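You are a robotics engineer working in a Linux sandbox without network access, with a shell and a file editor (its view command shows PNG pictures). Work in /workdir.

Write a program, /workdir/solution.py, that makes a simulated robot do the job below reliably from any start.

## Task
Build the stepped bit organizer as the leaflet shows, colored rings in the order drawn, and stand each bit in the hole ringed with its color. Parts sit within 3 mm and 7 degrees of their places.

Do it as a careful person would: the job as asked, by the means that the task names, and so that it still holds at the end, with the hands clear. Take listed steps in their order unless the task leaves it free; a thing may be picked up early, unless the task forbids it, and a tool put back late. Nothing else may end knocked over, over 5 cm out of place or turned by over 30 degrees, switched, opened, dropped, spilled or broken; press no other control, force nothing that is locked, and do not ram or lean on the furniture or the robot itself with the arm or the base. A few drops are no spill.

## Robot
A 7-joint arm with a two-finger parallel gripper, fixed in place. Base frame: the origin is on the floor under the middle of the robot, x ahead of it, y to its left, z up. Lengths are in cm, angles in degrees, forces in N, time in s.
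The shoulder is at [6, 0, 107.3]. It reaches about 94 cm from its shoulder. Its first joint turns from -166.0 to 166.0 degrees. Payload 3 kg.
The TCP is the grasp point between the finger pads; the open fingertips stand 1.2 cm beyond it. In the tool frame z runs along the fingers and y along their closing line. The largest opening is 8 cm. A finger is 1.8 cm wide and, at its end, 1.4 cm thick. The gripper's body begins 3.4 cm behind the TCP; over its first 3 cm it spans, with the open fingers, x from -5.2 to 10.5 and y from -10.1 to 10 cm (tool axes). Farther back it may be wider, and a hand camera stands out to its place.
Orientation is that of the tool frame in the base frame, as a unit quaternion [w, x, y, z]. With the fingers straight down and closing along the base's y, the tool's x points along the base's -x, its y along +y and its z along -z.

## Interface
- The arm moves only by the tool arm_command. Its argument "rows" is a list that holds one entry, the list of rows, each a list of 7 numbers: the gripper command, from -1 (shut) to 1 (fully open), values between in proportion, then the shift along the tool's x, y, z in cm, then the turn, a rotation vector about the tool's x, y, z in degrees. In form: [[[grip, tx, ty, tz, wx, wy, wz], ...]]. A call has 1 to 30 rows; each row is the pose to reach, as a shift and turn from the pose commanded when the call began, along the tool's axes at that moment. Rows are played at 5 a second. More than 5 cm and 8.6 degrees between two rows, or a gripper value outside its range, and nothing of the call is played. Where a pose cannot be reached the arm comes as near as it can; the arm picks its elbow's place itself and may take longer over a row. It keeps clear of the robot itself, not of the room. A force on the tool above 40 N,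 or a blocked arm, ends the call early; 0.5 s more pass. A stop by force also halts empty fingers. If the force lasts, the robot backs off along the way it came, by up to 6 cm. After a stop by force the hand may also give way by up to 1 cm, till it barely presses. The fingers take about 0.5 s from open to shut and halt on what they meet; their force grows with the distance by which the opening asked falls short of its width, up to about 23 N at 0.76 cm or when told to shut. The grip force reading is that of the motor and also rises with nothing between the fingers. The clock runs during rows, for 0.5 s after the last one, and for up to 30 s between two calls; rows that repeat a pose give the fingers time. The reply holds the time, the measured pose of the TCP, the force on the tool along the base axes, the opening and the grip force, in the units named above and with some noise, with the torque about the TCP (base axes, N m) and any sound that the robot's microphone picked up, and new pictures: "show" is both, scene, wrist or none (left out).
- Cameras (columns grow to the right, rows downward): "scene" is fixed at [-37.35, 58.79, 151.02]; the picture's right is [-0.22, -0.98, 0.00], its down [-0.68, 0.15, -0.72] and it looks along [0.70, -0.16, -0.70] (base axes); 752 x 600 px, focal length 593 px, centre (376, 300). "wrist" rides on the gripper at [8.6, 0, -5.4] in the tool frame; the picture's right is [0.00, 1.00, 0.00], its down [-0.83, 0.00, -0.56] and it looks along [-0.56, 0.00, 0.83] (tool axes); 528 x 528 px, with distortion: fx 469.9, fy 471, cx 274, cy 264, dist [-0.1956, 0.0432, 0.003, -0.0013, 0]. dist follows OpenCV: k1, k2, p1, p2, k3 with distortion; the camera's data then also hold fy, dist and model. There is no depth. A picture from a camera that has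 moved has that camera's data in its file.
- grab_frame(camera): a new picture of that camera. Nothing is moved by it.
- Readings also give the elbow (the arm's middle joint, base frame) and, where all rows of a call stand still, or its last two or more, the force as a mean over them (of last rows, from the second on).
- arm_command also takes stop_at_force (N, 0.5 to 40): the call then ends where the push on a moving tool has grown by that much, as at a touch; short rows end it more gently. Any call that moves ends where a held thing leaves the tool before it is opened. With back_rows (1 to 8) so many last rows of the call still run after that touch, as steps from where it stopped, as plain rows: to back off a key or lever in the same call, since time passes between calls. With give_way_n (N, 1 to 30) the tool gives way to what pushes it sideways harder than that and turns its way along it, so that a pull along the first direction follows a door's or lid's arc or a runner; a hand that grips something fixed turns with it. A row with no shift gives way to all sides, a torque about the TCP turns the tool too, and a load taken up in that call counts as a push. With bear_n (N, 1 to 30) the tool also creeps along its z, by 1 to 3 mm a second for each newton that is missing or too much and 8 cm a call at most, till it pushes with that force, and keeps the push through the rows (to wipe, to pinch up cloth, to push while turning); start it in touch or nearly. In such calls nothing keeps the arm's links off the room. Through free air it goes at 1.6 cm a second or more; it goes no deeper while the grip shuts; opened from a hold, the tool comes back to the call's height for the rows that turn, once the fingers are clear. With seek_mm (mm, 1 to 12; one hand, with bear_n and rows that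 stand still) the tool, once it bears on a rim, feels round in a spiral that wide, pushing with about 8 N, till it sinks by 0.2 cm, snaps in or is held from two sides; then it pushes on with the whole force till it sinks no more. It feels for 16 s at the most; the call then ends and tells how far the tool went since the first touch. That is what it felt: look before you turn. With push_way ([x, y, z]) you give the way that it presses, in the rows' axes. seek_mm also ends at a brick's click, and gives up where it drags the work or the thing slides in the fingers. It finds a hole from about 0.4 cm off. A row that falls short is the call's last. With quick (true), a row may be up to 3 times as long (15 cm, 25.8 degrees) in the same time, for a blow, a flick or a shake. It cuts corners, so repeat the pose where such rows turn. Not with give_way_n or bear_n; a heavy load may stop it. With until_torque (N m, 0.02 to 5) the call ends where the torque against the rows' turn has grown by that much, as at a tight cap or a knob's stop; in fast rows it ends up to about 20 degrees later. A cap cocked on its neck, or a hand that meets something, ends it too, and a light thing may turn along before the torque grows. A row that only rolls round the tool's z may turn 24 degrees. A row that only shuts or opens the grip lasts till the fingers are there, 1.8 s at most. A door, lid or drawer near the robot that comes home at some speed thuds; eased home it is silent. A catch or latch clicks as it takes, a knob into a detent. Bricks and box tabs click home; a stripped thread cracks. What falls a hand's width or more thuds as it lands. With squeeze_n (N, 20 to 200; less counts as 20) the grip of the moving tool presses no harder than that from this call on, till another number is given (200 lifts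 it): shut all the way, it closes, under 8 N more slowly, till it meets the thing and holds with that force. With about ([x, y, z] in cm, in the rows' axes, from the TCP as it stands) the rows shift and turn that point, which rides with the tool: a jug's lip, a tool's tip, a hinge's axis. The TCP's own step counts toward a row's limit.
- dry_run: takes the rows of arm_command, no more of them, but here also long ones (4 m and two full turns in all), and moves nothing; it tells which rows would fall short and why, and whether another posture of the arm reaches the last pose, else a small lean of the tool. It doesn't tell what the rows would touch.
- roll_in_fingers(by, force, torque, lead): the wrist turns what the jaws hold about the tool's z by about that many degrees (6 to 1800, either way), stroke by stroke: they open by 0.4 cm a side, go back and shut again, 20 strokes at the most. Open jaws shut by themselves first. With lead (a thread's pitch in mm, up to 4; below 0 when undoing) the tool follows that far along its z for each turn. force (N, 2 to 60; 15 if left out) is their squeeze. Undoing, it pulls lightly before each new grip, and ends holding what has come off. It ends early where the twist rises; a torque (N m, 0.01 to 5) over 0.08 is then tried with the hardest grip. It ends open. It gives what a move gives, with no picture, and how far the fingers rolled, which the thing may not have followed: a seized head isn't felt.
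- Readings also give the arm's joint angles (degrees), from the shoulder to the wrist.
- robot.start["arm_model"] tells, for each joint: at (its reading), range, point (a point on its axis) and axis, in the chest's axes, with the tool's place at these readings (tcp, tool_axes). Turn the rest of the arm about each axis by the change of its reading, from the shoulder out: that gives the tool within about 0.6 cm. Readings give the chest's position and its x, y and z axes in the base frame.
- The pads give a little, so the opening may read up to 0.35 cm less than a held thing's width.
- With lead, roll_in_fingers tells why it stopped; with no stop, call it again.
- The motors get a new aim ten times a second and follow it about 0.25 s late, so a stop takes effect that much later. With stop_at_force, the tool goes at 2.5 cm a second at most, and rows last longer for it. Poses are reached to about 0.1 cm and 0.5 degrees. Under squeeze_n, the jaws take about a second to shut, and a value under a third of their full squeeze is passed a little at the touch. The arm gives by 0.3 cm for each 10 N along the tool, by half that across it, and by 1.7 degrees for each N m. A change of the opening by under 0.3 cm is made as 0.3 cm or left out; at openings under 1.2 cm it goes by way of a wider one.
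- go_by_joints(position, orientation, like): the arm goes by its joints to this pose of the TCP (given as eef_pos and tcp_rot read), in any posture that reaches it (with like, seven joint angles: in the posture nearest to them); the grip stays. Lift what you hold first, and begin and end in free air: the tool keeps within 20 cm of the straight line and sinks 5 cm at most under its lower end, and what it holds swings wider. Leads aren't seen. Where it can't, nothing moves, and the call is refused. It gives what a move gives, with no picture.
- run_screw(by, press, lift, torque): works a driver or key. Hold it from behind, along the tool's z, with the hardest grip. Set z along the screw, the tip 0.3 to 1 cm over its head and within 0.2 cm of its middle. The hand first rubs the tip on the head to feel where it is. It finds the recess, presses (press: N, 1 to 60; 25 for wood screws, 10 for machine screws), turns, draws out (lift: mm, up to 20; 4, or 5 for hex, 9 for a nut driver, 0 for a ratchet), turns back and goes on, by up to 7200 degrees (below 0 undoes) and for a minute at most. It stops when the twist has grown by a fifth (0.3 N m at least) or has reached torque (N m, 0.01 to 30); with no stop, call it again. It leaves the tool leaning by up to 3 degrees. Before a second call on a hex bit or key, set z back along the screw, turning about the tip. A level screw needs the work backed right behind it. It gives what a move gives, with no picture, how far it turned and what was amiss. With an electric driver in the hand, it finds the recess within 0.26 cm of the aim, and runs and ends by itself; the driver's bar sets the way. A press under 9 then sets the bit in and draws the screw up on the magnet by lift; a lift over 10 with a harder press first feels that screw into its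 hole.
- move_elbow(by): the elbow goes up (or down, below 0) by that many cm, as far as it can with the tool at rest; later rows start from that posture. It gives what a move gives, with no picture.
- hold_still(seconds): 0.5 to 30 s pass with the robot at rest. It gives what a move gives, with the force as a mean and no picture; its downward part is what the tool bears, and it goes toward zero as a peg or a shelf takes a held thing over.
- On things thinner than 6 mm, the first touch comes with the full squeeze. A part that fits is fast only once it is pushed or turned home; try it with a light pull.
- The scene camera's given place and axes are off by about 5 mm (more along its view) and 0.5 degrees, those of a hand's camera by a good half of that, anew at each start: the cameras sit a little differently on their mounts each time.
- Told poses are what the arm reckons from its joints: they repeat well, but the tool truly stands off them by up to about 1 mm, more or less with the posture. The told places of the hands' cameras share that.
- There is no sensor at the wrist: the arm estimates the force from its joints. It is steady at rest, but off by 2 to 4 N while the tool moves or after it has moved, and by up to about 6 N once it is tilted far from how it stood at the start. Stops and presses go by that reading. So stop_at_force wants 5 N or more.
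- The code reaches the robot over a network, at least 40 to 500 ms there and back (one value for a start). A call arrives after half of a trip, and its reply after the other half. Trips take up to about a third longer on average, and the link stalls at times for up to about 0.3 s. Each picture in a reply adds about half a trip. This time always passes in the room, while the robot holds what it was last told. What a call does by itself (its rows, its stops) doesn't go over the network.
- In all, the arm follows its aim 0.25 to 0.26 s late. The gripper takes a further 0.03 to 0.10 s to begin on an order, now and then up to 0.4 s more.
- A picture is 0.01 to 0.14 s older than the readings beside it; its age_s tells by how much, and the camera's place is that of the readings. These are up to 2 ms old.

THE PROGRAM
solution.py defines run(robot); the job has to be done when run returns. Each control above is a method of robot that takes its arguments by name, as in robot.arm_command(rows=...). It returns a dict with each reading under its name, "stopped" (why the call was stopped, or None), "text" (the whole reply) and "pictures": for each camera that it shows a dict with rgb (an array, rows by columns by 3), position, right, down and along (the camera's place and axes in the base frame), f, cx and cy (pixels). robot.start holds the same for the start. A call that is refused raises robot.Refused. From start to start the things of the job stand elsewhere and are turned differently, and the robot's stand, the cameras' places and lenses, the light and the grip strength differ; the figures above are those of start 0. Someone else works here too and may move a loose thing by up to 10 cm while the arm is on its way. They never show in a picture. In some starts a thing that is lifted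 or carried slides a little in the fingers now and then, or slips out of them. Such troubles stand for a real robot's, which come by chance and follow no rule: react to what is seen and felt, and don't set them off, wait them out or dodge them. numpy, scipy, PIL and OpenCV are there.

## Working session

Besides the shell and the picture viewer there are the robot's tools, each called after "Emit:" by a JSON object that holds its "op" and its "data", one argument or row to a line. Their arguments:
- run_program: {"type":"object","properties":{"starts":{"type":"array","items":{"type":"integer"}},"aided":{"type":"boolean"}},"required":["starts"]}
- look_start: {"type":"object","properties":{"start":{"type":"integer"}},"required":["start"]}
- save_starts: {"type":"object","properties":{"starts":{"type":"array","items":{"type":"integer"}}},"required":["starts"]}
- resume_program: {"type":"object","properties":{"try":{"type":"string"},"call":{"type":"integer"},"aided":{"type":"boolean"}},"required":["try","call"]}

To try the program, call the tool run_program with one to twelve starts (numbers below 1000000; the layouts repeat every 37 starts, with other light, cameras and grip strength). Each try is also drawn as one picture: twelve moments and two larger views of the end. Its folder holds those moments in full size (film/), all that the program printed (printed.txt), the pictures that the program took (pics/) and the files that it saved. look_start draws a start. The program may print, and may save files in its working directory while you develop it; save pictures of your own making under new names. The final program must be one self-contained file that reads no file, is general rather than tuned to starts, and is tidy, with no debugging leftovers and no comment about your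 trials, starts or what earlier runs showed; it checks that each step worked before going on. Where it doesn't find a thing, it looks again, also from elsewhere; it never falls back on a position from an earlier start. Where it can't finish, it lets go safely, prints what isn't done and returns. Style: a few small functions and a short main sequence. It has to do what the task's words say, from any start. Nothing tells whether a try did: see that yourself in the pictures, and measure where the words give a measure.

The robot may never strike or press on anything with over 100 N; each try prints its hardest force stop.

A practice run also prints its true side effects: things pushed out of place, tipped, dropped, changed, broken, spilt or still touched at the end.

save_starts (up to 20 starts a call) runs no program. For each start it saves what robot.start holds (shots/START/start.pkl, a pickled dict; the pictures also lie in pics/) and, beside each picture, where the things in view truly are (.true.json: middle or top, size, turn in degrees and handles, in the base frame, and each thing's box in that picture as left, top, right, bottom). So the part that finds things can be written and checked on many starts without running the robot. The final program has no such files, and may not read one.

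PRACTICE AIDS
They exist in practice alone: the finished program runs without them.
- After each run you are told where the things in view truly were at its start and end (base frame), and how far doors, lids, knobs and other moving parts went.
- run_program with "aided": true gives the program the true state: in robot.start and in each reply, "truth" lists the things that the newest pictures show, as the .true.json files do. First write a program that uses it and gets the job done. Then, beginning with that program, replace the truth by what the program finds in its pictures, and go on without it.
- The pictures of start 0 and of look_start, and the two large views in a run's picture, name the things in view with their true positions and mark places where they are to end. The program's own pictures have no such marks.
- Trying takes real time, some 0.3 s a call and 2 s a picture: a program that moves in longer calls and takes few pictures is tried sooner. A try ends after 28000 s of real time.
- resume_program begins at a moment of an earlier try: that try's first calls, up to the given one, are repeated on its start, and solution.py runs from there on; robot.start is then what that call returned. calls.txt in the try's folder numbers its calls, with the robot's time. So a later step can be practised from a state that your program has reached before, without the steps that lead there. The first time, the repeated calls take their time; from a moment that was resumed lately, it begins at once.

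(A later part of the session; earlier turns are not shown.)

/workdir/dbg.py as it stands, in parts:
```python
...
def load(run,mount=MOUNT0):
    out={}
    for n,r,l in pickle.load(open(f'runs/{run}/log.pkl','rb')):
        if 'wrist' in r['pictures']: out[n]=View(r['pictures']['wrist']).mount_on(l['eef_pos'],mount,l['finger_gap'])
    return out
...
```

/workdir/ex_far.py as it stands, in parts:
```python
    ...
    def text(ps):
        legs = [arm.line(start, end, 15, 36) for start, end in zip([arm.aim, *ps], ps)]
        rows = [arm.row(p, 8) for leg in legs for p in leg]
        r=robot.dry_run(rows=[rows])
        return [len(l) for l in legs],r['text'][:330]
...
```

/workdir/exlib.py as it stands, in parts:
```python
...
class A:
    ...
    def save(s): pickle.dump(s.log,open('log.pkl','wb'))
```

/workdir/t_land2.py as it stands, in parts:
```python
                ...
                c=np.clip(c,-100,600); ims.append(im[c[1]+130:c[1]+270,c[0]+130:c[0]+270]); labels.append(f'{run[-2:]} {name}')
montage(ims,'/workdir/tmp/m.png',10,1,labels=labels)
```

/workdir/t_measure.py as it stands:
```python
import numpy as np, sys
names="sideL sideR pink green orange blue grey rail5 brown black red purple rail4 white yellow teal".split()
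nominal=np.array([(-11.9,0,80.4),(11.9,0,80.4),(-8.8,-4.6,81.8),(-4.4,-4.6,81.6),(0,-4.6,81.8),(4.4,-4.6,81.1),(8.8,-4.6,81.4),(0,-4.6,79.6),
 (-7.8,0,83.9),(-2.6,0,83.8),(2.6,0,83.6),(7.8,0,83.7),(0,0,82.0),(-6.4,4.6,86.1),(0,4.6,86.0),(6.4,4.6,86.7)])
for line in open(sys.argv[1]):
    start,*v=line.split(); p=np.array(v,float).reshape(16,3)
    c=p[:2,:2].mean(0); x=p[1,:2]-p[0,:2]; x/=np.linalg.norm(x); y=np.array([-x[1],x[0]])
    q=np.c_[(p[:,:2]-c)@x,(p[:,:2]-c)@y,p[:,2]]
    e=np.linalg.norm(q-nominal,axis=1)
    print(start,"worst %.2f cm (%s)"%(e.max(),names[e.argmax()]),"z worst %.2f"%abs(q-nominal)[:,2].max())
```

View /workdir/tmp/ends034.png

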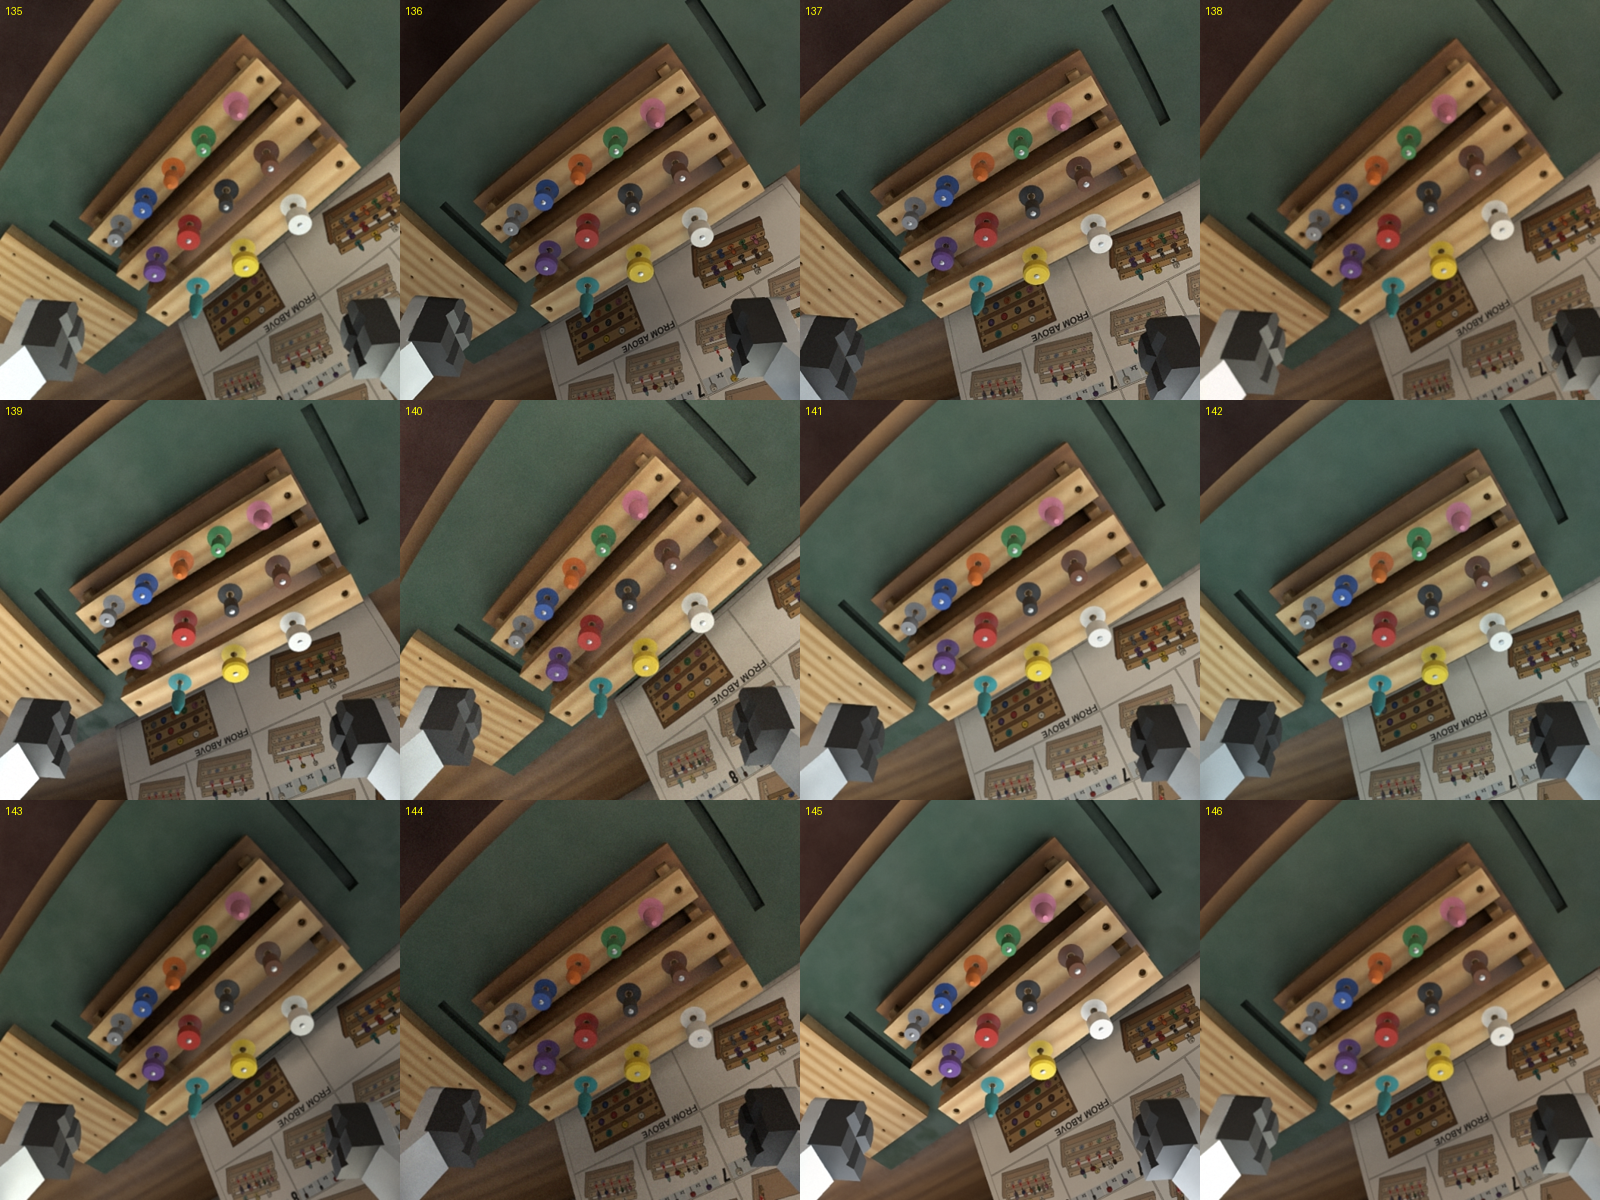

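Emit:
{"op": "run_program", "data": {
  "starts": [147,148,149,150,151,152,153,154,155,156,157,158]
}}

```text
start 147: the program ran to its end; ended at 569 s after 335 calls; force stops 0; side effects: none; picture: runs/035_start147/film.png
truly, at the start (base frame, cm): stepped side middle [26.9, 55.9, 78.6], turned -45.0 degrees; stepped side middle [53.1, 29.8, 78.6], turned -45.0 degrees; pink cone stone middle [62.9, 23.4, 78.7], turned -45.0 degrees; green barrel stone middle [58.7, 12.1, 78.5], turned -45.0 degrees; orange bullet stone middle [63.3, 30.8, 78.7], turned -45.0 degrees; blue wheel stone middle [51.6, 19.1, 78.1], turned -45.0 degrees; grey cup stone middle [62.6, 16.0, 78.3], turned -45.0 degrees; five hole rail middle [8.1, 76.7, 75.0], turned 53.0 degrees; brown coarse drum middle [66.8, 27.3, 78.4], turned -45.0 degrees; black fine drum middle [55.5, 23.0, 78.3], turned -45.0 degrees; red flap sander middle [66.5, 19.8, 78.1], turned -45.0 degrees; purple abrasive buff middle [55.2, 15.6, 78.2], turned -45.0 degrees; four hole rail middle [16.6, 69.5, 76.5], turned 48.0 degrees; white felt bob middle [59.4, 26.9, 78.3], turned -45.0 degrees; yellow cotton mop middle [70.4, 23.7, 78.2], turned -45.0 degrees; teal rubber point middle [59.0, 19.5, 78.8], turned -45.0 degrees
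truly, at the end (base frame, cm): stepped side middle [33.7, 53.4, 80.4], turned -45.0 degrees; stepped side middle [50.5, 36.5, 80.4], turned -45.0 degrees; pink cone stone middle [32.7, 47.9, 81.8], turned -45.0 degrees; green barrel stone middle [35.8, 44.7, 81.6], turned -45.0 degrees; orange bullet stone middle [38.9, 41.7, 81.8], turned -45.0 degrees; blue wheel stone middle [42.0, 38.6, 81.1], turned -45.0 degrees; grey cup stone middle [45.1, 35.4, 81.4], turned -45.0 degrees; five hole rail middle [38.9, 41.7, 79.6], turned -45.0 degrees; brown coarse drum middle [36.7, 50.5, 83.9], turned -45.0 degrees; black fine drum middle [40.3, 46.8, 83.8], turned -46.0 degrees; red flap sander middle [44.0, 43.1, 83.6], turned -45.0 degrees; purple abrasive buff middle [47.6, 39.4, 83.7], turned -45.0 degrees; four hole rail middle [42.2, 44.9, 82.0], turned -45.0 degrees; white felt bob middle [40.9, 52.7, 86.1], turned -45.0 degrees; yellow cotton mop middle [45.4, 48.2, 86.0], turned -45.0 degrees; teal rubber point middle [49.9, 43.7, 86.7], turned -45.0 degrees
The organizer is built and filled.

start 148: the program ran to its end; ended at 752 s after 398 calls; force stops 0; side effects: none; picture: runs/035_start148/film.png
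truly, at the start (base frame, cm): stepped side middle [30.5, 59.5, 78.6], turned -45.0 degrees; stepped side middle [56.6, 33.3, 78.6], turned -45.0 degrees; pink cone stone middle [66.5, 26.9, 78.7], turned -45.0 degrees; green barrel stone middle [62.2, 15.6, 78.5], turned -45.0 degrees; orange bullet stone middle [66.8, 34.3, 78.7], turned -45.0 degrees; blue wheel stone middle [55.2, 22.7, 78.1], turned -45.0 degrees; grey cup stone middle [66.1, 19.5, 78.3], turned -45.0 degrees; five hole rail middle [18.2, 69.2, 76.5], turned 45.0 degrees; brown coarse drum middle [70.4, 30.8, 78.4], turned -45.0 degrees; black fine drum middle [59.0, 26.6, 78.3], turned -45.0 degrees; red flap sander middle [70.0, 23.4, 78.1], turned -45.0 degrees; purple abrasive buff middle [58.7, 19.1, 78.2], turned -45.0 degrees; four hole rail middle [9.5, 74.7, 75.0], turned 42.0 degrees; white felt bob middle [62.9, 30.4, 78.3], turned -45.0 degrees; yellow cotton mop middle [73.9, 27.3, 78.2], turned -45.0 degrees; teal rubber point middle [62.6, 23.0, 78.8], turned -45.0 degrees
truly, at the end (base frame, cm): stepped side middle [37.3, 57.0, 80.4], turned -45.0 degrees; stepped side middle [54.1, 40.1, 80.4], turned -45.0 degrees; pink cone stone middle [36.2, 51.6, 81.8], turned -45.0 degrees; green barrel stone middle [39.3, 48.4, 81.6], turned -46.0 degrees; orange bullet stone middle [42.4, 45.2, 81.8], turned -45.0 degrees; blue wheel stone middle [45.5, 42.2, 81.1], turned 18.0 degrees; grey cup stone middle [48.6, 39.0, 81.4], turned -46.0 degrees; five hole rail middle [42.4, 45.3, 79.6], turned -45.0 degrees; brown coarse drum middle [40.2, 54.0, 83.9], turned -45.0 degrees; black fine drum middle [43.9, 50.4, 83.8], turned -45.0 degrees; red flap sander middle [47.5, 46.7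, 83.6], turned -31.0 degrees; purple abrasive buff middle [51.2, 43.0, 83.7], turned -45.0 degrees; four hole rail middle [45.7, 48.5, 82.0], turned -45.0 degrees; white felt bob middle [44.5, 56.3, 86.1], turned -45.0 degrees; yellow cotton mop middle [48.9, 51.8, 86.0], turned -63.0 degrees; teal rubber point middle [53.5, 47.3, 86.7], turned -45.0 degrees
install blue bit: stopped in row 7: the held thing left the tool; the commanded pose is now the measured one
The organizer is built and filled.

start 149: the program ran to its end; ended at 583 s after 329 calls; force stops 0; side effects: none; picture: runs/035_start149/film.png
truly, at the start (base frame, cm): stepped side middle [41.1, 55.9, 78.6], turned -45.0 degrees; stepped side middle [67.2, 29.8, 78.6], turned -45.0 degrees; pink cone stone middle [77.1, 23.4, 78.7], turned -45.0 degrees; green barrel stone middle [72.8, 12.1, 78.5], turned -45.0 degrees; orange bullet stone middle [77.4, 30.8, 78.7], turned -45.0 degrees; blue wheel stone middle [65.8, 19.1, 78.1], turned -45.0 degrees; grey cup stone middle [76.7, 16.0, 78.3], turned -45.0 degrees; five hole rail middle [32.6, 64.4, 76.5], turned 45.0 degrees; brown coarse drum middle [81.0, 27.3, 78.4], turned -45.0 degrees; black fine drum middle [69.7, 23.0, 78.3], turned -45.0 degrees; red flap sander middle [80.6, 19.8, 78.1], turned -45.0 degrees; purple abrasive buff middle [69.3, 15.6, 78.2], turned -45.0 degrees; four hole rail middle [27.7, 76.7, 76.1], turned -169.0 degrees; white felt bob middle [73.5, 26.9, 78.3], turned -45.0 degrees; yellow cotton mop middle [84.5, 23.7, 78.2], turned -45.0 degrees; teal rubber point middle [73.2, 19.5, 78.8], turned -45.0 degrees
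truly, at the end (base frame, cm): stepped side middle [47.9, 53.4, 80.4], turned -45.0 degrees; stepped side middle [64.7, 36.6, 80.4], turned -45.0 degrees; pink cone stone middle [46.7, 47.9, 81.8], turned -45.0 degrees; green barrel stone middle [49.8, 44.8, 81.6], turned -46.0 degrees; orange bullet stone middle [53.0, 41.7, 81.8], turned -46.0 degrees; blue wheel stone middle [56.1, 38.6, 81.1], turned -45.0 degrees; grey cup stone middle [59.2, 35.5, 81.4], turned -45.0 degrees; five hole rail middle [53.0, 41.7, 79.6], turned -45.0 degrees; brown coarse drum middle [50.7, 50.5, 83.9], turned -45.0 degrees; black fine drum middle [54.4, 46.8, 83.8], turned -45.0 degrees; red flap sander middle [58.0, 43.1, 83.6], turned -45.0 degrees; purple abrasive buff middle [61.7, 39.5, 83.7], turned -45.0 degrees; four hole rail middle [56.2, 45.0, 82.0], turned -45.0 degrees; white felt bob middle [54.9, 52.7, 86.1], turned -45.0 degrees; yellow cotton mop middle [59.5, 48.2, 86.0], turned -30.0 degrees; teal rubber point middle [64.0, 43.6, 86.7], turned -45.0 degrees
The organizer is built and filled.

start 150: the program ran to its end; ended at 619 s after 338 calls; force stops 0; side effects: none; picture: runs/035_start150/film.png
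truly, at the start (base frame, cm): stepped side middle [37.5, 52.4, 78.6], turned -45.0 degrees; stepped side middle [63.7, 26.2, 78.6], turned -45.0 degrees; pink cone stone middle [73.5, 19.8, 78.7], turned -45.0 degrees; green barrel stone middle [69.3, 8.5, 78.5], turned -45.0 degrees; orange bullet stone middle [73.9, 27.3, 78.7], turned -45.0 degrees; blue wheel stone middle [62.2, 15.6, 78.1], turned -45.0 degrees; grey cup stone middle [73.2, 12.4, 78.3], turned -45.0 degrees; five hole rail middle [29.1, 60.9, 76.5], turned 45.0 degrees; brown coarse drum middle [77.4, 23.7, 78.4], turned -45.0 degrees; black fine drum middle [66.1, 19.5, 78.3], turned -45.0 degrees; red flap sander middle [77.1, 16.3, 78.1], turned -45.0 degrees; purple abrasive buff middle [65.8, 12.1, 78.2], turned -45.0 degrees; four hole rail middle [20.3, 73.4, 76.0], turned -89.0 degrees; white felt bob middle [70.0, 23.4, 78.3], turned -45.0 degrees; yellow cotton mop middle [81.0, 20.2, 78.2], turned -45.0 degrees; teal rubber point middle [69.6, 15.9, 78.8], turned -45.0 degrees
truly, at the end (base frame, cm): stepped side middle [44.3, 49.8, 80.4], turned -45.0 degrees; stepped side middle [61.2, 33.0, 80.4], turned -45.0 degrees; pink cone stone middle [43.3, 44.4, 81.8], turned -46.0 degrees; green barrel stone middle [46.4, 41.3, 81.6], turned -46.0 degrees; orange bullet stone middle [49.6, 38.1, 81.8], turned -44.0 degrees; blue wheel stone middle [52.6, 35.0, 81.1], turned -45.0 degrees; grey cup stone middle [55.7, 31.9, 81.4], turned -45.0 degrees; five hole rail middle [49.5, 38.1, 79.6], turned -45.0 degrees; brown coarse drum middle [47.2, 46.9, 83.9], turned -45.0 degrees; black fine drum middle [50.9, 43.2, 83.8], turned -45.0 degrees; red flap sander middle [54.6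, 39.5, 83.6], turned -45.0 degrees; purple abrasive buff middle [58.2, 35.9, 83.7], turned -45.0 degrees; four hole rail middle [52.8, 41.4, 82.0], turned -45.0 degrees; white felt bob middle [51.5, 49.3, 86.1], turned -45.0 degrees; yellow cotton mop middle [56.0, 44.6, 86.0], turned -45.0 degrees; teal rubber point middle [60.5, 40.1, 86.7], turned -45.0 degrees
The organizer is built and filled.

start 151: the program ran to its end; ended at 667 s after 377 calls; force stops 0; side effects: none; picture: runs/035_start151/film.png
truly, at the start (base frame, cm): stepped side middle [44.6, 59.5, 78.6], turned -45.0 degrees; stepped side middle [70.8, 33.3, 78.6], turned -45.0 degrees; pink cone stone middle [80.6, 26.9, 78.7], turned -45.0 degrees; green barrel stone middle [76.4, 15.6, 78.5], turned -45.0 degrees; orange bullet stone middle [81.0, 34.3, 78.7], turned -45.0 degrees; blue wheel stone middle [69.3, 22.7, 78.1], turned -45.0 degrees; grey cup stone middle [80.3, 19.5, 78.3], turned -45.0 degrees; five hole rail middle [27.6, 79.6, 75.0], turned -149.0 degrees; brown coarse drum middle [84.5, 30.8, 78.4], turned -45.0 degrees; black fine drum middle [73.2, 26.6, 78.3], turned -45.0 degrees; red flap sander middle [84.2, 23.4, 78.1], turned -45.0 degrees; purple abrasive buff middle [72.8, 19.1, 78.2], turned -45.0 degrees; four hole rail middle [31.7, 72.4, 76.5], turned 45.0 degrees; white felt bob middle [77.1, 30.4, 78.3], turned -45.0 degrees; yellow cotton mop middle [88.0, 27.3, 78.2], turned -45.0 degrees; teal rubber point middle [76.7, 23.0, 78.8], turned -45.0 degrees
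truly, at the end (base frame, cm): stepped side middle [51.5, 56.9, 80.4], turned -45.0 degrees; stepped side middle [68.4, 40.2, 80.4], turned -45.0 degrees; pink cone stone middle [50.4, 51.5, 81.8], turned -45.0 degrees; green barrel stone middle [53.6, 48.4, 81.6], turned -45.0 degrees; orange bullet stone middle [56.8, 45.3, 81.8], turned -45.0 degrees; blue wheel stone middle [59.8, 42.2, 81.1], turned -45.0 degrees; grey cup stone middle [62.9, 39.1, 81.4], turned -45.0 degrees; five hole rail middle [56.7, 45.3, 79.6], turned -45.0 degrees; brown coarse drum middle [54.4, 54.0, 83.9], turned -30.0 degrees; black fine drum middle [58.1, 50.4, 83.8], turned -45.0 degrees; red flap sander middle [61.8, 46.7, 83.6], turned -30.0 degrees; purple abrasive buff middle [65.5, 43.0, 83.7], turned -45.0 degrees; four hole rail middle [59.9, 48.5, 82.0], turned -45.0 degrees; white felt bob middle [58.7, 56.3, 86.1], turned -45.0 degrees; yellow cotton mop middle [63.2, 51.7, 86.0], turned -105.0 degrees; teal rubber point middle [67.7, 47.2, 86.7], turned -45.0 degrees
The organizer is built and filled.

start 152: the program ran to its end; ended at 694 s after 345 calls; force stops 0; side effects: none; picture: runs/035_start152/film.png
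truly, at the start (base frame, cm): stepped side middle [34.0, 63.0, 78.6], turned -45.0 degrees; stepped side middle [60.2, 36.8, 78.6], turned -45.0 degrees; pink cone stone middle [70.0, 30.5, 78.7], turned -45.0 degrees; green barrel stone middle [65.8, 19.1, 78.5], turned -45.0 degrees; orange bullet stone middle [70.3, 37.9, 78.7], turned -45.0 degrees; blue wheel stone middle [58.7, 26.2, 78.1], turned -45.0 degrees; grey cup stone middle [69.6, 23.0, 78.3], turned -45.0 degrees; five hole rail middle [28.0, 73.0, 76.5], turned 44.0 degrees; brown coarse drum middle [73.9, 34.3, 78.4], turned -45.0 degrees; black fine drum middle [62.6, 30.1, 78.3], turned -45.0 degrees; red flap sander middle [73.5, 26.9, 78.1], turned -45.0 degrees; purple abrasive buff middle [62.2, 22.7, 78.2], turned -45.0 degrees; four hole rail middle [27.8, 82.0, 76.5], turned -134.0 degrees; white felt bob middle [66.5, 34.0, 78.3], turned -45.0 degrees; yellow cotton mop middle [77.4, 30.8, 78.2], turned -45.0 degrees; teal rubber point middle [66.1, 26.6, 78.8], turned -45.0 degrees
truly, at the end (base frame, cm): stepped side middle [40.9, 60.5, 80.4], turned -45.0 degrees; stepped side middle [57.8, 43.7, 80.4], turned -45.0 degrees; pink cone stone middle [39.9, 55.1, 81.8], turned -45.0 degrees; green barrel stone middle [43.0, 52.0, 81.6], turned -45.0 degrees; orange bullet stone middle [46.1, 48.9, 81.8], turned -44.0 degrees; blue wheel stone middle [49.2, 45.7, 81.1], turned -45.0 degrees; grey cup stone middle [52.2, 42.6, 81.4], turned -45.0 degrees; five hole rail middle [46.1, 48.8, 79.6], turned -45.0 degrees; brown coarse drum middle [43.9, 57.6, 83.9], turned -45.0 degrees; black fine drum middle [47.5, 53.9, 83.8], turned -45.0 degrees; red flap sander middle [51.2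, 50.2, 83.6], turned -45.0 degrees; purple abrasive buff middle [54.9, 46.6, 83.7], turned -45.0 degrees; four hole rail middle [49.4, 52.1, 82.0], turned -45.0 degrees; white felt bob middle [48.1, 59.9, 86.1], turned -45.0 degrees; yellow cotton mop middle [52.6, 55.4, 86.0], turned -45.0 degrees; teal rubber point middle [57.1, 50.8, 86.7], turned -45.0 degrees
The organizer is built and filled.

start 153: the program ran to its end; ended at 610 s after 353 calls; force stops 0; side effects: none; picture: runs/035_start153/film.png
truly, at the start (base frame, cm): stepped side middle [68.6, 10.5, 78.6], turned -90.0 degrees; stepped side middle [68.6, -26.5, 78.6], turned -90.0 degrees; pink cone stone middle [71.0, -38.0, 78.7], turned -90.0 degrees; green barrel stone middle [60.0, -43.0, 78.5], turned -90.0 degrees; orange bullet stone middle [76.5, -33.0, 78.7], turned -90.0 degrees; blue wheel stone middle [60.0, -33.0, 78.1], turned -90.0 degrees; grey cup stone middle [65.5, -43.0, 78.3], turned -90.0 degrees; five hole rail middle [68.6, 22.5, 76.5], turned 0.0 degrees; brown coarse drum middle [76.5, -38.0, 78.4], turned -90.0 degrees; black fine drum middle [65.5, -33.0, 78.3], turned -90.0 degrees; red flap sander middle [71.0, -43.0, 78.1], turned -90.0 degrees; purple abrasive buff middle [60.0, -38.0, 78.2], turned -90.0 degrees; four hole rail middle [73.7, 33.8, 75.7], turned -180.0 degrees; white felt bob middle [71.0, -33.0, 78.3], turned -90.0 degrees; yellow cotton mop middle [76.5, -43.0, 78.2], turned -90.0 degrees; teal rubber point middle [65.5, -38.0, 78.8], turned -90.0 degrees
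truly, at the end (base frame, cm): stepped side middle [71.8, 3.9, 80.4], turned -90.0 degrees; stepped side middle [71.7, -19.9, 80.4], turned -90.0 degrees; pink cone stone middle [67.2, 0.8, 81.8], turned -90.0 degrees; green barrel stone middle [67.1, -3.7, 81.6], turned -91.0 degrees; orange bullet stone middle [67.1, -8.0, 81.8], turned -91.0 degrees; blue wheel stone middle [67.1, -12.4, 81.1], turned -91.0 degrees; grey cup stone middle [67.0, -16.9, 81.4], turned -91.0 degrees; five hole rail middle [67.1, -8.0, 79.6], turned -90.0 degrees; brown coarse drum middle [71.8, -0.2, 83.9], turned -90.0 degrees; black fine drum middle [71.7, -5.4, 83.8], turned -91.0 degrees; red flap sander middle [71.7, -10.6, 83.6], turned -91.0 degrees; purple abrasive buff middle [71.6, -15.8, 83.7], turned -91.0 degrees; four hole rail middle [71.7, -8.0, 82.0], turned -90.0 degrees; white felt bob middle [76.3, -1.6, 86.1], turned -91.0 degrees; yellow cotton mop middle [76.4, -8.0, 86.0], turned -90.0 degrees; teal rubber point middle [76.3, -14.5, 86.7], turned -90.0 degrees
The organizer is built and filled.

start 154: the program ran to its end; ended at 575 s after 340 calls; force stops 0; side effects: none; picture: runs/035_start154/film.png
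truly, at the start (base frame, cm): stepped side middle [44.6, 45.3, 78.6], turned -45.0 degrees; stepped side middle [70.8, 19.2, 78.6], turned -45.0 degrees; pink cone stone middle [80.6, 12.8, 78.7], turned -45.0 degrees; green barrel stone middle [76.4, 1.5, 78.5], turned -45.0 degrees; orange bullet stone middle [81.0, 20.2, 78.7], turned -45.0 degrees; blue wheel stone middle [69.3, 8.5, 78.1], turned -45.0 degrees; grey cup stone middle [80.3, 5.3, 78.3], turned -45.0 degrees; five hole rail middle [36.1, 53.8, 76.5], turned 45.0 degrees; brown coarse drum middle [84.5, 16.7, 78.4], turned -45.0 degrees; black fine drum middle [73.2, 12.4, 78.3], turned -45.0 degrees; red flap sander middle [84.2, 9.2, 78.1], turned -45.0 degrees; purple abrasive buff middle [72.8, 5.0, 78.2], turned -45.0 degrees; four hole rail middle [23.1, 61.9, 75.0], turned 42.0 degrees; white felt bob middle [77.1, 16.3, 78.3], turned -45.0 degrees; yellow cotton mop middle [88.0, 13.1, 78.2], turned -45.0 degrees; teal rubber point middle [76.7, 8.9, 78.8], turned -45.0 degrees
truly, at the end (base frame, cm): stepped side middle [51.7, 43.0, 80.4], turned -45.0 degrees; stepped side middle [68.4, 26.0, 80.4], turned -45.0 degrees; pink cone stone middle [50.6, 37.5, 81.8], turned -45.0 degrees; green barrel stone middle [53.7, 34.3, 81.6], turned -45.0 degrees; orange bullet stone middle [56.8, 31.2, 81.8], turned -45.0 degrees; blue wheel stone middle [59.9, 28.1, 81.1], turned -45.0 degrees; grey cup stone middle [63.0, 25.0, 81.4], turned -45.0 degrees; five hole rail middle [56.8, 31.3, 79.6], turned -45.0 degrees; brown coarse drum middle [54.6, 40.0, 83.9], turned -45.0 degrees; black fine drum middle [58.2, 36.3, 83.8], turned -45.0 degrees; red flap sander middle [61.9, 32.6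, 83.6], turned -45.0 degrees; purple abrasive buff middle [65.5, 29.0, 83.7], turned -45.0 degrees; four hole rail middle [60.0, 34.5, 82.0], turned -45.0 degrees; white felt bob middle [58.8, 42.3, 86.1], turned -45.0 degrees; yellow cotton mop middle [63.2, 37.8, 86.0], turned -31.0 degrees; teal rubber point middle [67.8, 33.2, 86.7], turned -45.0 degrees
The organizer is built and filled.

start 155: the program ran to its end; ended at 816 s after 368 calls; force stops 0; side effects: none; picture: runs/035_start155/film.png
truly, at the start (base frame, cm): stepped side middle [41.1, 48.9, 78.6], turned -45.0 degrees; stepped side middle [67.2, 22.7, 78.6], turned -45.0 degrees; pink cone stone middle [77.1, 16.3, 78.7], turned -45.0 degrees; green barrel stone middle [72.8, 5.0, 78.5], turned -45.0 degrees; orange bullet stone middle [77.4, 23.7, 78.7], turned -45.0 degrees; blue wheel stone middle [65.8, 12.1, 78.1], turned -45.0 degrees; grey cup stone middle [76.7, 8.9, 78.3], turned -45.0 degrees; five hole rail middle [32.6, 57.3, 76.5], turned 45.0 degrees; brown coarse drum middle [81.0, 20.2, 78.4], turned -45.0 degrees; black fine drum middle [69.6, 16.0, 78.3], turned -45.0 degrees; red flap sander middle [80.6, 12.8, 78.1], turned -45.0 degrees; purple abrasive buff middle [69.3, 8.5, 78.2], turned -45.0 degrees; four hole rail middle [25.4, 69.2, 75.7], turned -145.0 degrees; white felt bob middle [73.5, 19.8, 78.3], turned -45.0 degrees; yellow cotton mop middle [84.5, 16.7, 78.2], turned -45.0 degrees; teal rubber point middle [73.2, 12.4, 78.8], turned -45.0 degrees
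truly, at the end (base frame, cm): stepped side middle [48.0, 46.4, 80.4], turned -45.0 degrees; stepped side middle [64.8, 29.5, 80.4], turned -45.0 degrees; pink cone stone middle [46.9, 40.9, 81.8], turned -45.0 degrees; green barrel stone middle [50.0, 37.8, 81.6], turned -45.0 degrees; orange bullet stone middle [53.1, 34.7, 81.8], turned -45.0 degrees; blue wheel stone middle [56.3, 31.6, 81.1], turned -45.0 degrees; grey cup stone middle [59.3, 28.5, 81.4], turned -45.0 degrees; five hole rail middle [53.2, 34.7, 79.6], turned -45.0 degrees; brown coarse drum middle [50.9, 43.4, 83.9], turned -45.0 degrees; black fine drum middle [54.6, 39.8, 83.8], turned -45.0 degrees; red flap sander middle [58.2, 36.2, 83.6], turned -45.0 degrees; purple abrasive buff middle [62.0, 32.4, 83.7], turned -45.0 degrees; four hole rail middle [56.4, 38.0, 82.0], turned -45.0 degrees; white felt bob middle [55.1, 45.8, 86.1], turned -45.0 degrees; yellow cotton mop middle [59.7, 41.2, 86.0], turned -28.0 degrees; teal rubber point middle [64.2, 36.7, 86.7], turned -46.0 degrees
install four hole rail: the fingers have missed it
The organizer is built and filled.

start 156: the program ran to its end; ended at 662 s after 381 calls; force stops 0; side effects: none; picture: runs/035_start156/film.png
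truly, at the start (base frame, cm): stepped side middle [34.0, 55.9, 78.6], turned -45.0 degrees; stepped side middle [60.2, 29.8, 78.6], turned -45.0 degrees; pink cone stone middle [70.0, 23.4, 78.7], turned -45.0 degrees; green barrel stone middle [65.8, 12.1, 78.5], turned -45.0 degrees; orange bullet stone middle [70.4, 30.8, 78.7], turned -45.0 degrees; blue wheel stone middle [58.7, 19.1, 78.1], turned -45.0 degrees; grey cup stone middle [69.7, 16.0, 78.3], turned -45.0 degrees; five hole rail middle [28.1, 72.3, 76.5], turned 45.0 degrees; brown coarse drum middle [73.9, 27.3, 78.4], turned -45.0 degrees; black fine drum middle [62.6, 23.0, 78.3], turned -45.0 degrees; red flap sander middle [73.5, 19.8, 78.1], turned -45.0 degrees; purple abrasive buff middle [62.2, 15.6, 78.2], turned -45.0 degrees; four hole rail middle [16.6, 72.6, 75.0], turned -134.0 degrees; white felt bob middle [66.5, 26.9, 78.3], turned -45.0 degrees; yellow cotton mop middle [77.4, 23.7, 78.2], turned -45.0 degrees; teal rubber point middle [66.1, 19.5, 78.8], turned -45.0 degrees
truly, at the end (base frame, cm): stepped side middle [40.8, 53.4, 80.4], turned -45.0 degrees; stepped side middle [57.7, 36.6, 80.4], turned -45.0 degrees; pink cone stone middle [39.8, 47.9, 81.8], turned -44.0 degrees; green barrel stone middle [42.9, 44.8, 81.6], turned -45.0 degrees; orange bullet stone middle [46.0, 41.7, 81.8], turned -46.0 degrees; blue wheel stone middle [49.1, 38.6, 81.1], turned -45.0 degrees; grey cup stone middle [52.3, 35.5, 81.4], turned -45.0 degrees; five hole rail middle [46.0, 41.7, 79.6], turned -45.0 degrees; brown coarse drum middle [43.7, 50.5, 83.9], turned -45.0 degrees; black fine drum middle [47.4, 46.9, 83.8], turned -45.0 degrees; red flap sander middle [51.1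, 43.2, 83.6], turned -45.0 degrees; purple abrasive buff middle [54.7, 39.5, 83.7], turned -45.0 degrees; four hole rail middle [49.2, 45.0, 82.0], turned -45.0 degrees; white felt bob middle [48.0, 52.8, 86.1], turned -45.0 degrees; yellow cotton mop middle [52.6, 48.3, 86.0], turned -45.0 degrees; teal rubber point middle [57.0, 43.8, 86.7], turned -45.0 degrees
install four hole rail: it is not where it was
The organizer is built and filled.

start 157: the program ran to its end; ended at 602 s after 358 calls; force stops 0; side effects: none; picture: runs/035_start157/film.png
truly, at the start (base frame, cm): stepped side middle [41.1, 63.0, 78.6], turned -45.0 degrees; stepped side middle [67.2, 36.8, 78.6], turned -45.0 degrees; pink cone stone middle [77.1, 30.5, 78.7], turned -45.0 degrees; green barrel stone middle [72.8, 19.1, 78.5], turned -45.0 degrees; orange bullet stone middle [77.4, 37.9, 78.7], turned -45.0 degrees; blue wheel stone middle [65.8, 26.2, 78.1], turned -45.0 degrees; grey cup stone middle [76.7, 23.0, 78.3], turned -45.0 degrees; five hole rail middle [32.6, 71.5, 76.5], turned 45.0 degrees; brown coarse drum middle [81.0, 34.3, 78.4], turned -45.0 degrees; black fine drum middle [69.6, 30.1, 78.3], turned -45.0 degrees; red flap sander middle [80.6, 26.9, 78.1], turned -45.0 degrees; purple abrasive buff middle [69.3, 22.7, 78.2], turned -45.0 degrees; four hole rail middle [22.7, 84.4, 76.0], turned -37.0 degrees; white felt bob middle [73.5, 34.0, 78.3], turned -45.0 degrees; yellow cotton mop middle [84.5, 30.8, 78.2], turned -45.0 degrees; teal rubber point middle [73.2, 26.6, 78.8], turned -45.0 degrees
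truly, at the end (base frame, cm): stepped side middle [48.0, 60.7, 80.4], turned -45.0 degrees; stepped side middle [64.8, 43.7, 80.4], turned -45.0 degrees; pink cone stone middle [46.9, 55.2, 81.8], turned -45.0 degrees; green barrel stone middle [50.0, 52.1, 81.6], turned -45.0 degrees; orange bullet stone middle [53.1, 48.9, 81.8], turned -45.0 degrees; blue wheel stone middle [56.2, 45.9, 81.1], turned -45.0 degrees; grey cup stone middle [59.3, 42.7, 81.4], turned -45.0 degrees; five hole rail middle [53.1, 49.0, 79.6], turned -45.0 degrees; brown coarse drum middle [50.9, 57.8, 83.9], turned -46.0 degrees; black fine drum middle [54.6, 54.1, 83.8], turned -46.0 degrees; red flap sander middle [58.2, 50.3, 83.6], turned -46.0 degrees; purple abrasive buff middle [61.9, 46.7, 83.7], turned -45.0 degrees; four hole rail middle [56.4, 52.2, 82.0], turned -45.0 degrees; white felt bob middle [55.2, 59.9, 86.1], turned -45.0 degrees; yellow cotton mop middle [59.7, 55.4, 86.0], turned -31.0 degrees; teal rubber point middle [64.1, 50.8, 86.7], turned -45.0 degrees
The organizer is built and filled.

start 158: the program ran to its end; ended at 660 s after 359 calls; force stops 0; side effects: none; picture: runs/035_start158/film.png
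truly, at the start (base frame, cm): stepped side middle [44.6, 59.5, 78.6], turned -45.0 degrees; stepped side middle [70.8, 33.3, 78.6], turned -45.0 degrees; pink cone stone middle [80.6, 26.9, 78.7], turned -45.0 degrees; green barrel stone middle [76.4, 15.6, 78.5], turned -45.0 degrees; orange bullet stone middle [81.0, 34.3, 78.7], turned -45.0 degrees; blue wheel stone middle [69.3, 22.7, 78.1], turned -45.0 degrees; grey cup stone middle [80.3, 19.5, 78.3], turned -45.0 degrees; five hole rail middle [36.1, 68.0, 76.5], turned 45.0 degrees; brown coarse drum middle [84.5, 30.8, 78.4], turned -45.0 degrees; black fine drum middle [73.2, 26.6, 78.3], turned -45.0 degrees; red flap sander middle [84.2, 23.4, 78.1], turned -45.0 degrees; purple abrasive buff middle [72.8, 19.1, 78.2], turned -45.0 degrees; four hole rail middle [24.5, 75.2, 76.1], turned 86.0 degrees; white felt bob middle [77.1, 30.4, 78.3], turned -45.0 degrees; yellow cotton mop middle [88.0, 27.3, 78.2], turned -45.0 degrees; teal rubber point middle [76.7, 23.0, 78.8], turned -45.0 degrees
truly, at the end (base frame, cm): stepped side middle [51.5, 57.0, 80.4], turned -45.0 degrees; stepped side middle [68.3, 40.1, 80.4], turned -45.0 degrees; pink cone stone middle [50.4, 51.5, 81.8], turned -45.0 degrees; green barrel stone middle [53.4, 48.4, 81.6], turned -45.0 degrees; orange bullet stone middle [56.6, 45.2, 81.8], turned -45.0 degrees; blue wheel stone middle [59.7, 42.2, 81.1], turned -45.0 degrees; grey cup stone middle [62.8, 39.1, 81.4], turned -45.0 degrees; five hole rail middle [56.6, 45.3, 79.6], turned -45.0 degrees; brown coarse drum middle [54.4, 54.1, 83.9], turned -30.0 degrees; black fine drum middle [58.1, 50.4, 83.8], turned -46.0 degrees; red flap sander middle [61.7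, 46.8, 83.6], turned -31.0 degrees; purple abrasive buff middle [65.4, 43.1, 83.7], turned -46.0 degrees; four hole rail middle [59.9, 48.6, 82.0], turned -45.0 degrees; white felt bob middle [58.6, 56.4, 86.1], turned -45.0 degrees; yellow cotton mop middle [63.1, 51.8, 86.0], turned -105.0 degrees; teal rubber point middle [67.7, 47.3, 86.7], turned -45.0 degrees
The organizer is built and filled.
```

```bash
cd /workdir; ls tmp | head -100; ls runs | head -20; cat notes.txt | head -5
```

```text
a.py
b.py
cols.pkl
end034.txt
ends034.png
found.pkl
g.pkl
g.py
g2.pkl
g3.pkl
h1.txt
h2.txt
m.png
m2.png
solution_034.py
src_v1
src_v2
src_v3
src_v4
src_v5
src_v6
src_v7
src_v8
t1.py
t2.py
t3.py
t4.py
t5.py
t6.py
t7.py
t8.py
t9.py
002_start1
005_start0
006_start0
007_start0
008_start0
009_start0
010_start0
011_start0
012_start1
013_start16
013_start2
013_start3
013_start5
014_start10
014_start2
014_start20
014_start3
014_start32
014_start5
015_start21
0s v-1 place [-0.01 -0.01  0.01  0.    0.   -0.01] 0.86
0s v-1 place [-0.03 -0.02  0.01 -0.   -0.    0.01] 0.86
0s v-1 place [-0.04  0.03  0.03 -0.01  0.   -0.1 ] 0.50
0s v-1 place [-0.01 -0.01  0.06 -0.01 -0.   -0.02] 0.65
0s v-1 place [ 0.02 -0.01  0.06 -0.   -0.01 -0.01] 0.73
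```

```bash
cd /workdir; cat > tmp/end035.txt <<'EOF'
147 33.7 53.4 80.4 50.5 36.5 80.4 32.7 47.9 81.8 35.8 44.7 81.6 38.9 41.7 81.8 42.0 38.6 81.1 45.1 35.4 81.4 38.9 41.7 79.6 36.7 50.5 83.9 40.3 46.8 83.8 44.0 43.1 83.6 47.6 39.4 83.7 42.2 44.9 82.0 40.9 52.7 86.1 45.4 48.2 86.0 49.9 43.7 86.7
148 37.3 57.0 80.4 54.1 40.1 80.4 36.2 51.6 81.8 39.3 48.4 81.6 42.4 45.2 81.8 45.5 42.2 81.1 48.6 39.0 81.4 42.4 45.3 79.6 40.2 54.0 83.9 43.9 50.4 83.8 47.5 46.7 83.6 51.2 43.0 83.7 45.7 48.5 82.0 44.5 56.3 86.1 48.9 51.8 86.0 53.5 47.3 86.7
149 47.9 53.4 80.4 64.7 36.6 80.4 46.7 47.9 81.8 49.8 44.8 81.6 53.0 41.7 81.8 56.1 38.6 81.1 59.2 35.5 81.4 53.0 41.7 79.6 50.7 50.5 83.9 54.4 46.8 83.8 58.0 43.1 83.6 61.7 39.5 83.7 56.2 45.0 82.0 54.9 52.7 86.1 59.5 48.2 86.0 64.0 43.6 86.7
150 44.3 49.8 80.4 61.2 33.0 80.4 43.3 44.4 81.8 46.4 41.3 81.6 49.6 38.1 81.8 52.6 35.0 81.1 55.7 31.9 81.4 49.5 38.1 79.6 47.2 46.9 83.9 50.9 43.2 83.8 54.6 39.5 83.6 58.2 35.9 83.7 52.8 41.4 82.0 51.5 49.3 86.1 56.0 44.6 86.0 60.5 40.1 86.7
151 51.5 56.9 80.4 68.4 40.2 80.4 50.4 51.5 81.8 53.6 48.4 81.6 56.8 45.3 81.8 59.8 42.2 81.1 62.9 39.1 81.4 56.7 45.3 79.6 54.4 54.0 83.9 58.1 50.4 83.8 61.8 46.7 83.6 65.5 43.0 83.7 59.9 48.5 82.0 58.7 56.3 86.1 63.2 51.7 86.0 67.7 47.2 86.7
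152 40.9 60.5 80.4 57.8 43.7 80.4 39.9 55.1 81.8 43.0 52.0 81.6 46.1 48.9 81.8 49.2 45.7 81.1 52.2 42.6 81.4 46.1 48.8 79.6 43.9 57.6 83.9 47.5 53.9 83.8 51.2 50.2 83.6 54.9 46.6 83.7 49.4 52.1 82.0 48.1 59.9 86.1 52.6 55.4 86.0 57.1 50.8 86.7
153 71.8 3.9 80.4 71.7 -19.9 80.4 67.2 0.8 81.8 67.1 -3.7 81.6 67.1 -8.0 81.8 67.1 -12.4 81.1 67.0 -16.9 81.4 67.1 -8.0 79.6 71.8 -0.2 83.9 71.7 -5.4 83.8 71.7 -10.6 83.6 71.6 -15.8 83.7 71.7 -8.0 82.0 76.3 -1.6 86.1 76.4 -8.0 86.0 76.3 -14.5 86.7
154 51.7 43.0 80.4 68.4 26.0 80.4 50.6 37.5 81.8 53.7 34.3 81.6 56.8 31.2 81.8 59.9 28.1 81.1 63.0 25.0 81.4 56.8 31.3 79.6 54.6 40.0 83.9 58.2 36.3 83.8 61.9 32.6 83.6 65.5 29.0 83.7 60.0 34.5 82.0 58.8 42.3 86.1 63.2 37.8 86.0 67.8 33.2 86.7
155 48.0 46.4 80.4 64.8 29.5 80.4 46.9 40.9 81.8 50.0 37.8 81.6 53.1 34.7 81.8 56.3 31.6 81.1 59.3 28.5 81.4 53.2 34.7 79.6 50.9 43.4 83.9 54.6 39.8 83.8 58.2 36.2 83.6 62.0 32.4 83.7 56.4 38.0 82.0 55.1 45.8 86.1 59.7 41.2 86.0 64.2 36.7 86.7
156 40.8 53.4 80.4 57.7 36.6 80.4 39.8 47.9 81.8 42.9 44.8 81.6 46.0 41.7 81.8 49.1 38.6 81.1 52.3 35.5 81.4 46.0 41.7 79.6 43.7 50.5 83.9 47.4 46.9 83.8 51.1 43.2 83.6 54.7 39.5 83.7 49.2 45.0 82.0 48.0 52.8 86.1 52.6 48.3 86.0 57.0 43.8 86.7
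157 48.0 60.7 80.4 64.8 43.7 80.4 46.9 55.2 81.8 50.0 52.1 81.6 53.1 48.9 81.8 56.2 45.9 81.1 59.3 42.7 81.4 53.1 49.0 79.6 50.9 57.8 83.9 54.6 54.1 83.8 58.2 50.3 83.6 61.9 46.7 83.7 56.4 52.2 82.0 55.2 59.9 86.1 59.7 55.4 86.0 64.1 50.8 86.7
158 51.5 57.0 80.4 68.3 40.1 80.4 50.4 51.5 81.8 53.4 48.4 81.6 56.6 45.2 81.8 59.7 42.2 81.1 62.8 39.1 81.4 56.6 45.3 79.6 54.4 54.1 83.9 58.1 50.4 83.8 61.7 46.8 83.6 65.4 43.1 83.7 59.9 48.6 82.0 58.6 56.4 86.1 63.1 51.8 86.0 67.7 47.3 86.7
EOF
python t_measure.py tmp/end035.txt
python - <<'EOF'
from PIL import Image, ImageDraw
import glob
ims=[]
for d in sorted(glob.glob('/workdir/runs/035_start*')):
    f=sorted(glob.glob(d+'/pics/*wrist*.png'))[-2]
    im=Image.open(f).convert('RGB').resize((400,400)); ImageDraw.Draw(im).text((5,5),d[-3:],fill='yellow'); ims.append(im)
M=Image.new('RGB',(1600,1200))
for i,im in enumerate(ims): M.paste(im,(400*(i%4),400*(i//4)))
M.save('/workdir/tmp/ends035.png')
EOF
ls runs/002_start1 runs/002_start1/pics | head -50; ls pics | head -40; cmp solution.py runs/035_start158/solution.py && echo same
```

```text
147 worst 0.14 cm (green) z worst 0.00
148 worst 0.11 cm (orange) z worst 0.00
149 worst 0.15 cm (red) z worst 0.00
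150 worst 0.13 cm (white) z worst 0.00
151 worst 0.13 cm (teal) z worst 0.00
152 worst 0.15 cm (grey) z worst 0.00
153 worst 0.16 cm (grey) z worst 0.00
154 worst 0.15 cm (yellow) z worst 0.00
155 worst 0.10 cm (purple) z worst 0.00
156 worst 0.11 cm (yellow) z worst 0.00
157 worst 0.11 cm (teal) z worst 0.00
158 worst 0.14 cm (green) z worst 0.00
runs/002_start1:
pics

runs/002_start1/pics:
000_scene.json
000_scene.png
000_wrist.json
000_wrist.png
same
```

View /workdir/tmp/ends035.png

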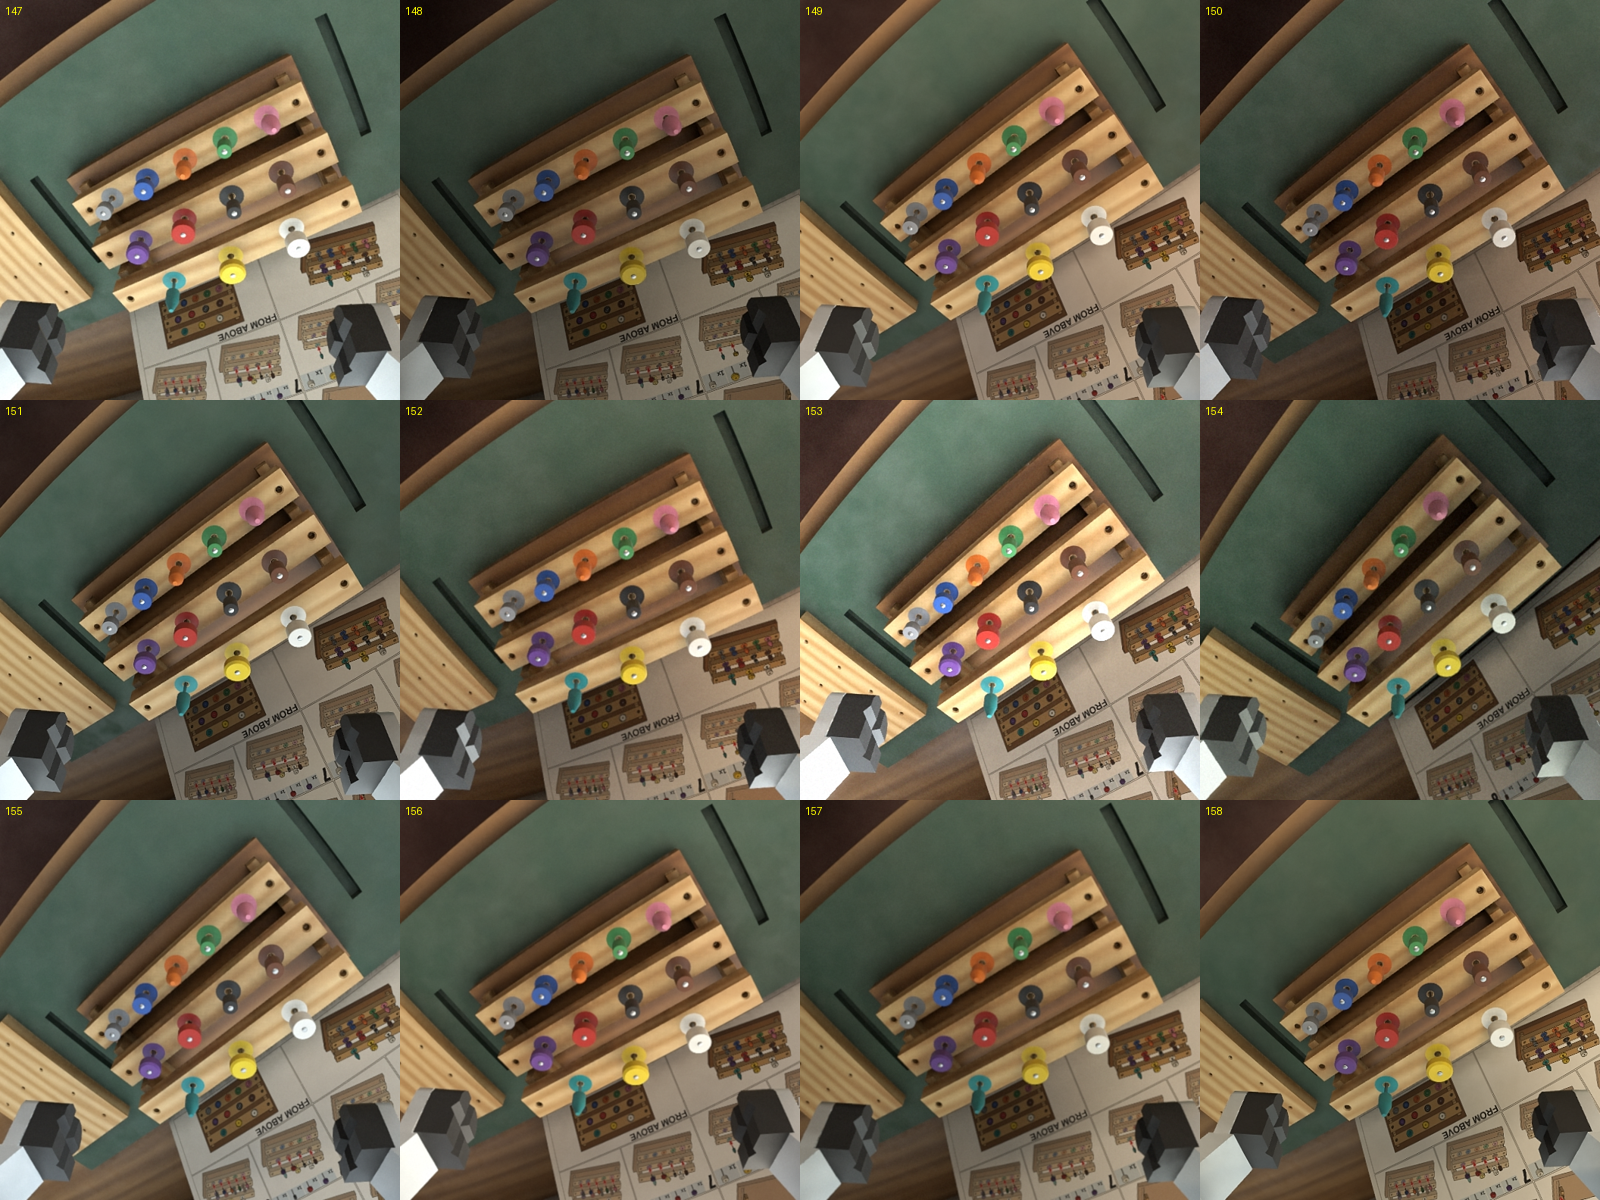

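```bash
cd /workdir; python - <<'EOF'
import json,glob,numpy as np,cv2,importlib.util
spec=importlib.util.spec_from_file_location('s','solution.py'); s=importlib.util.module_from_spec(spec); spec.loader.exec_module(s)
print(json.load(open(sorted(glob.glob('runs/035_start153/pics/*wrist.json'))[2])).keys())
for d in ['005_start0','006_start0','007_start0']:
    print(d,len(glob.glob(f'runs/{d}/pics/*wrist.png')))
fs=sorted(glob.glob('runs/005_start0/pics/*wrist.png'))[:24]
M=np.zeros((4*264,6*264,3),np.uint8)
for i,f in enumerate(fs):
    im=cv2.resize(cv2.imread(f),(264,264)); cv2.putText(im,f.split('/')[-1][:3],(4,16),0,0.5,(0,255,255))
    M[264*(i//6):264*(i//6+1),264*(i%6):264*(i%6+1)]=im
cv2.imwrite('tmp/m.png',M)
EOF
```

```text
dict_keys(['position', 'right', 'down', 'along', 'f', 'cx', 'cy', 'fy', 'dist', 'model', 'age_s'])
005_start0 20
006_start0 24
007_start0 55
```

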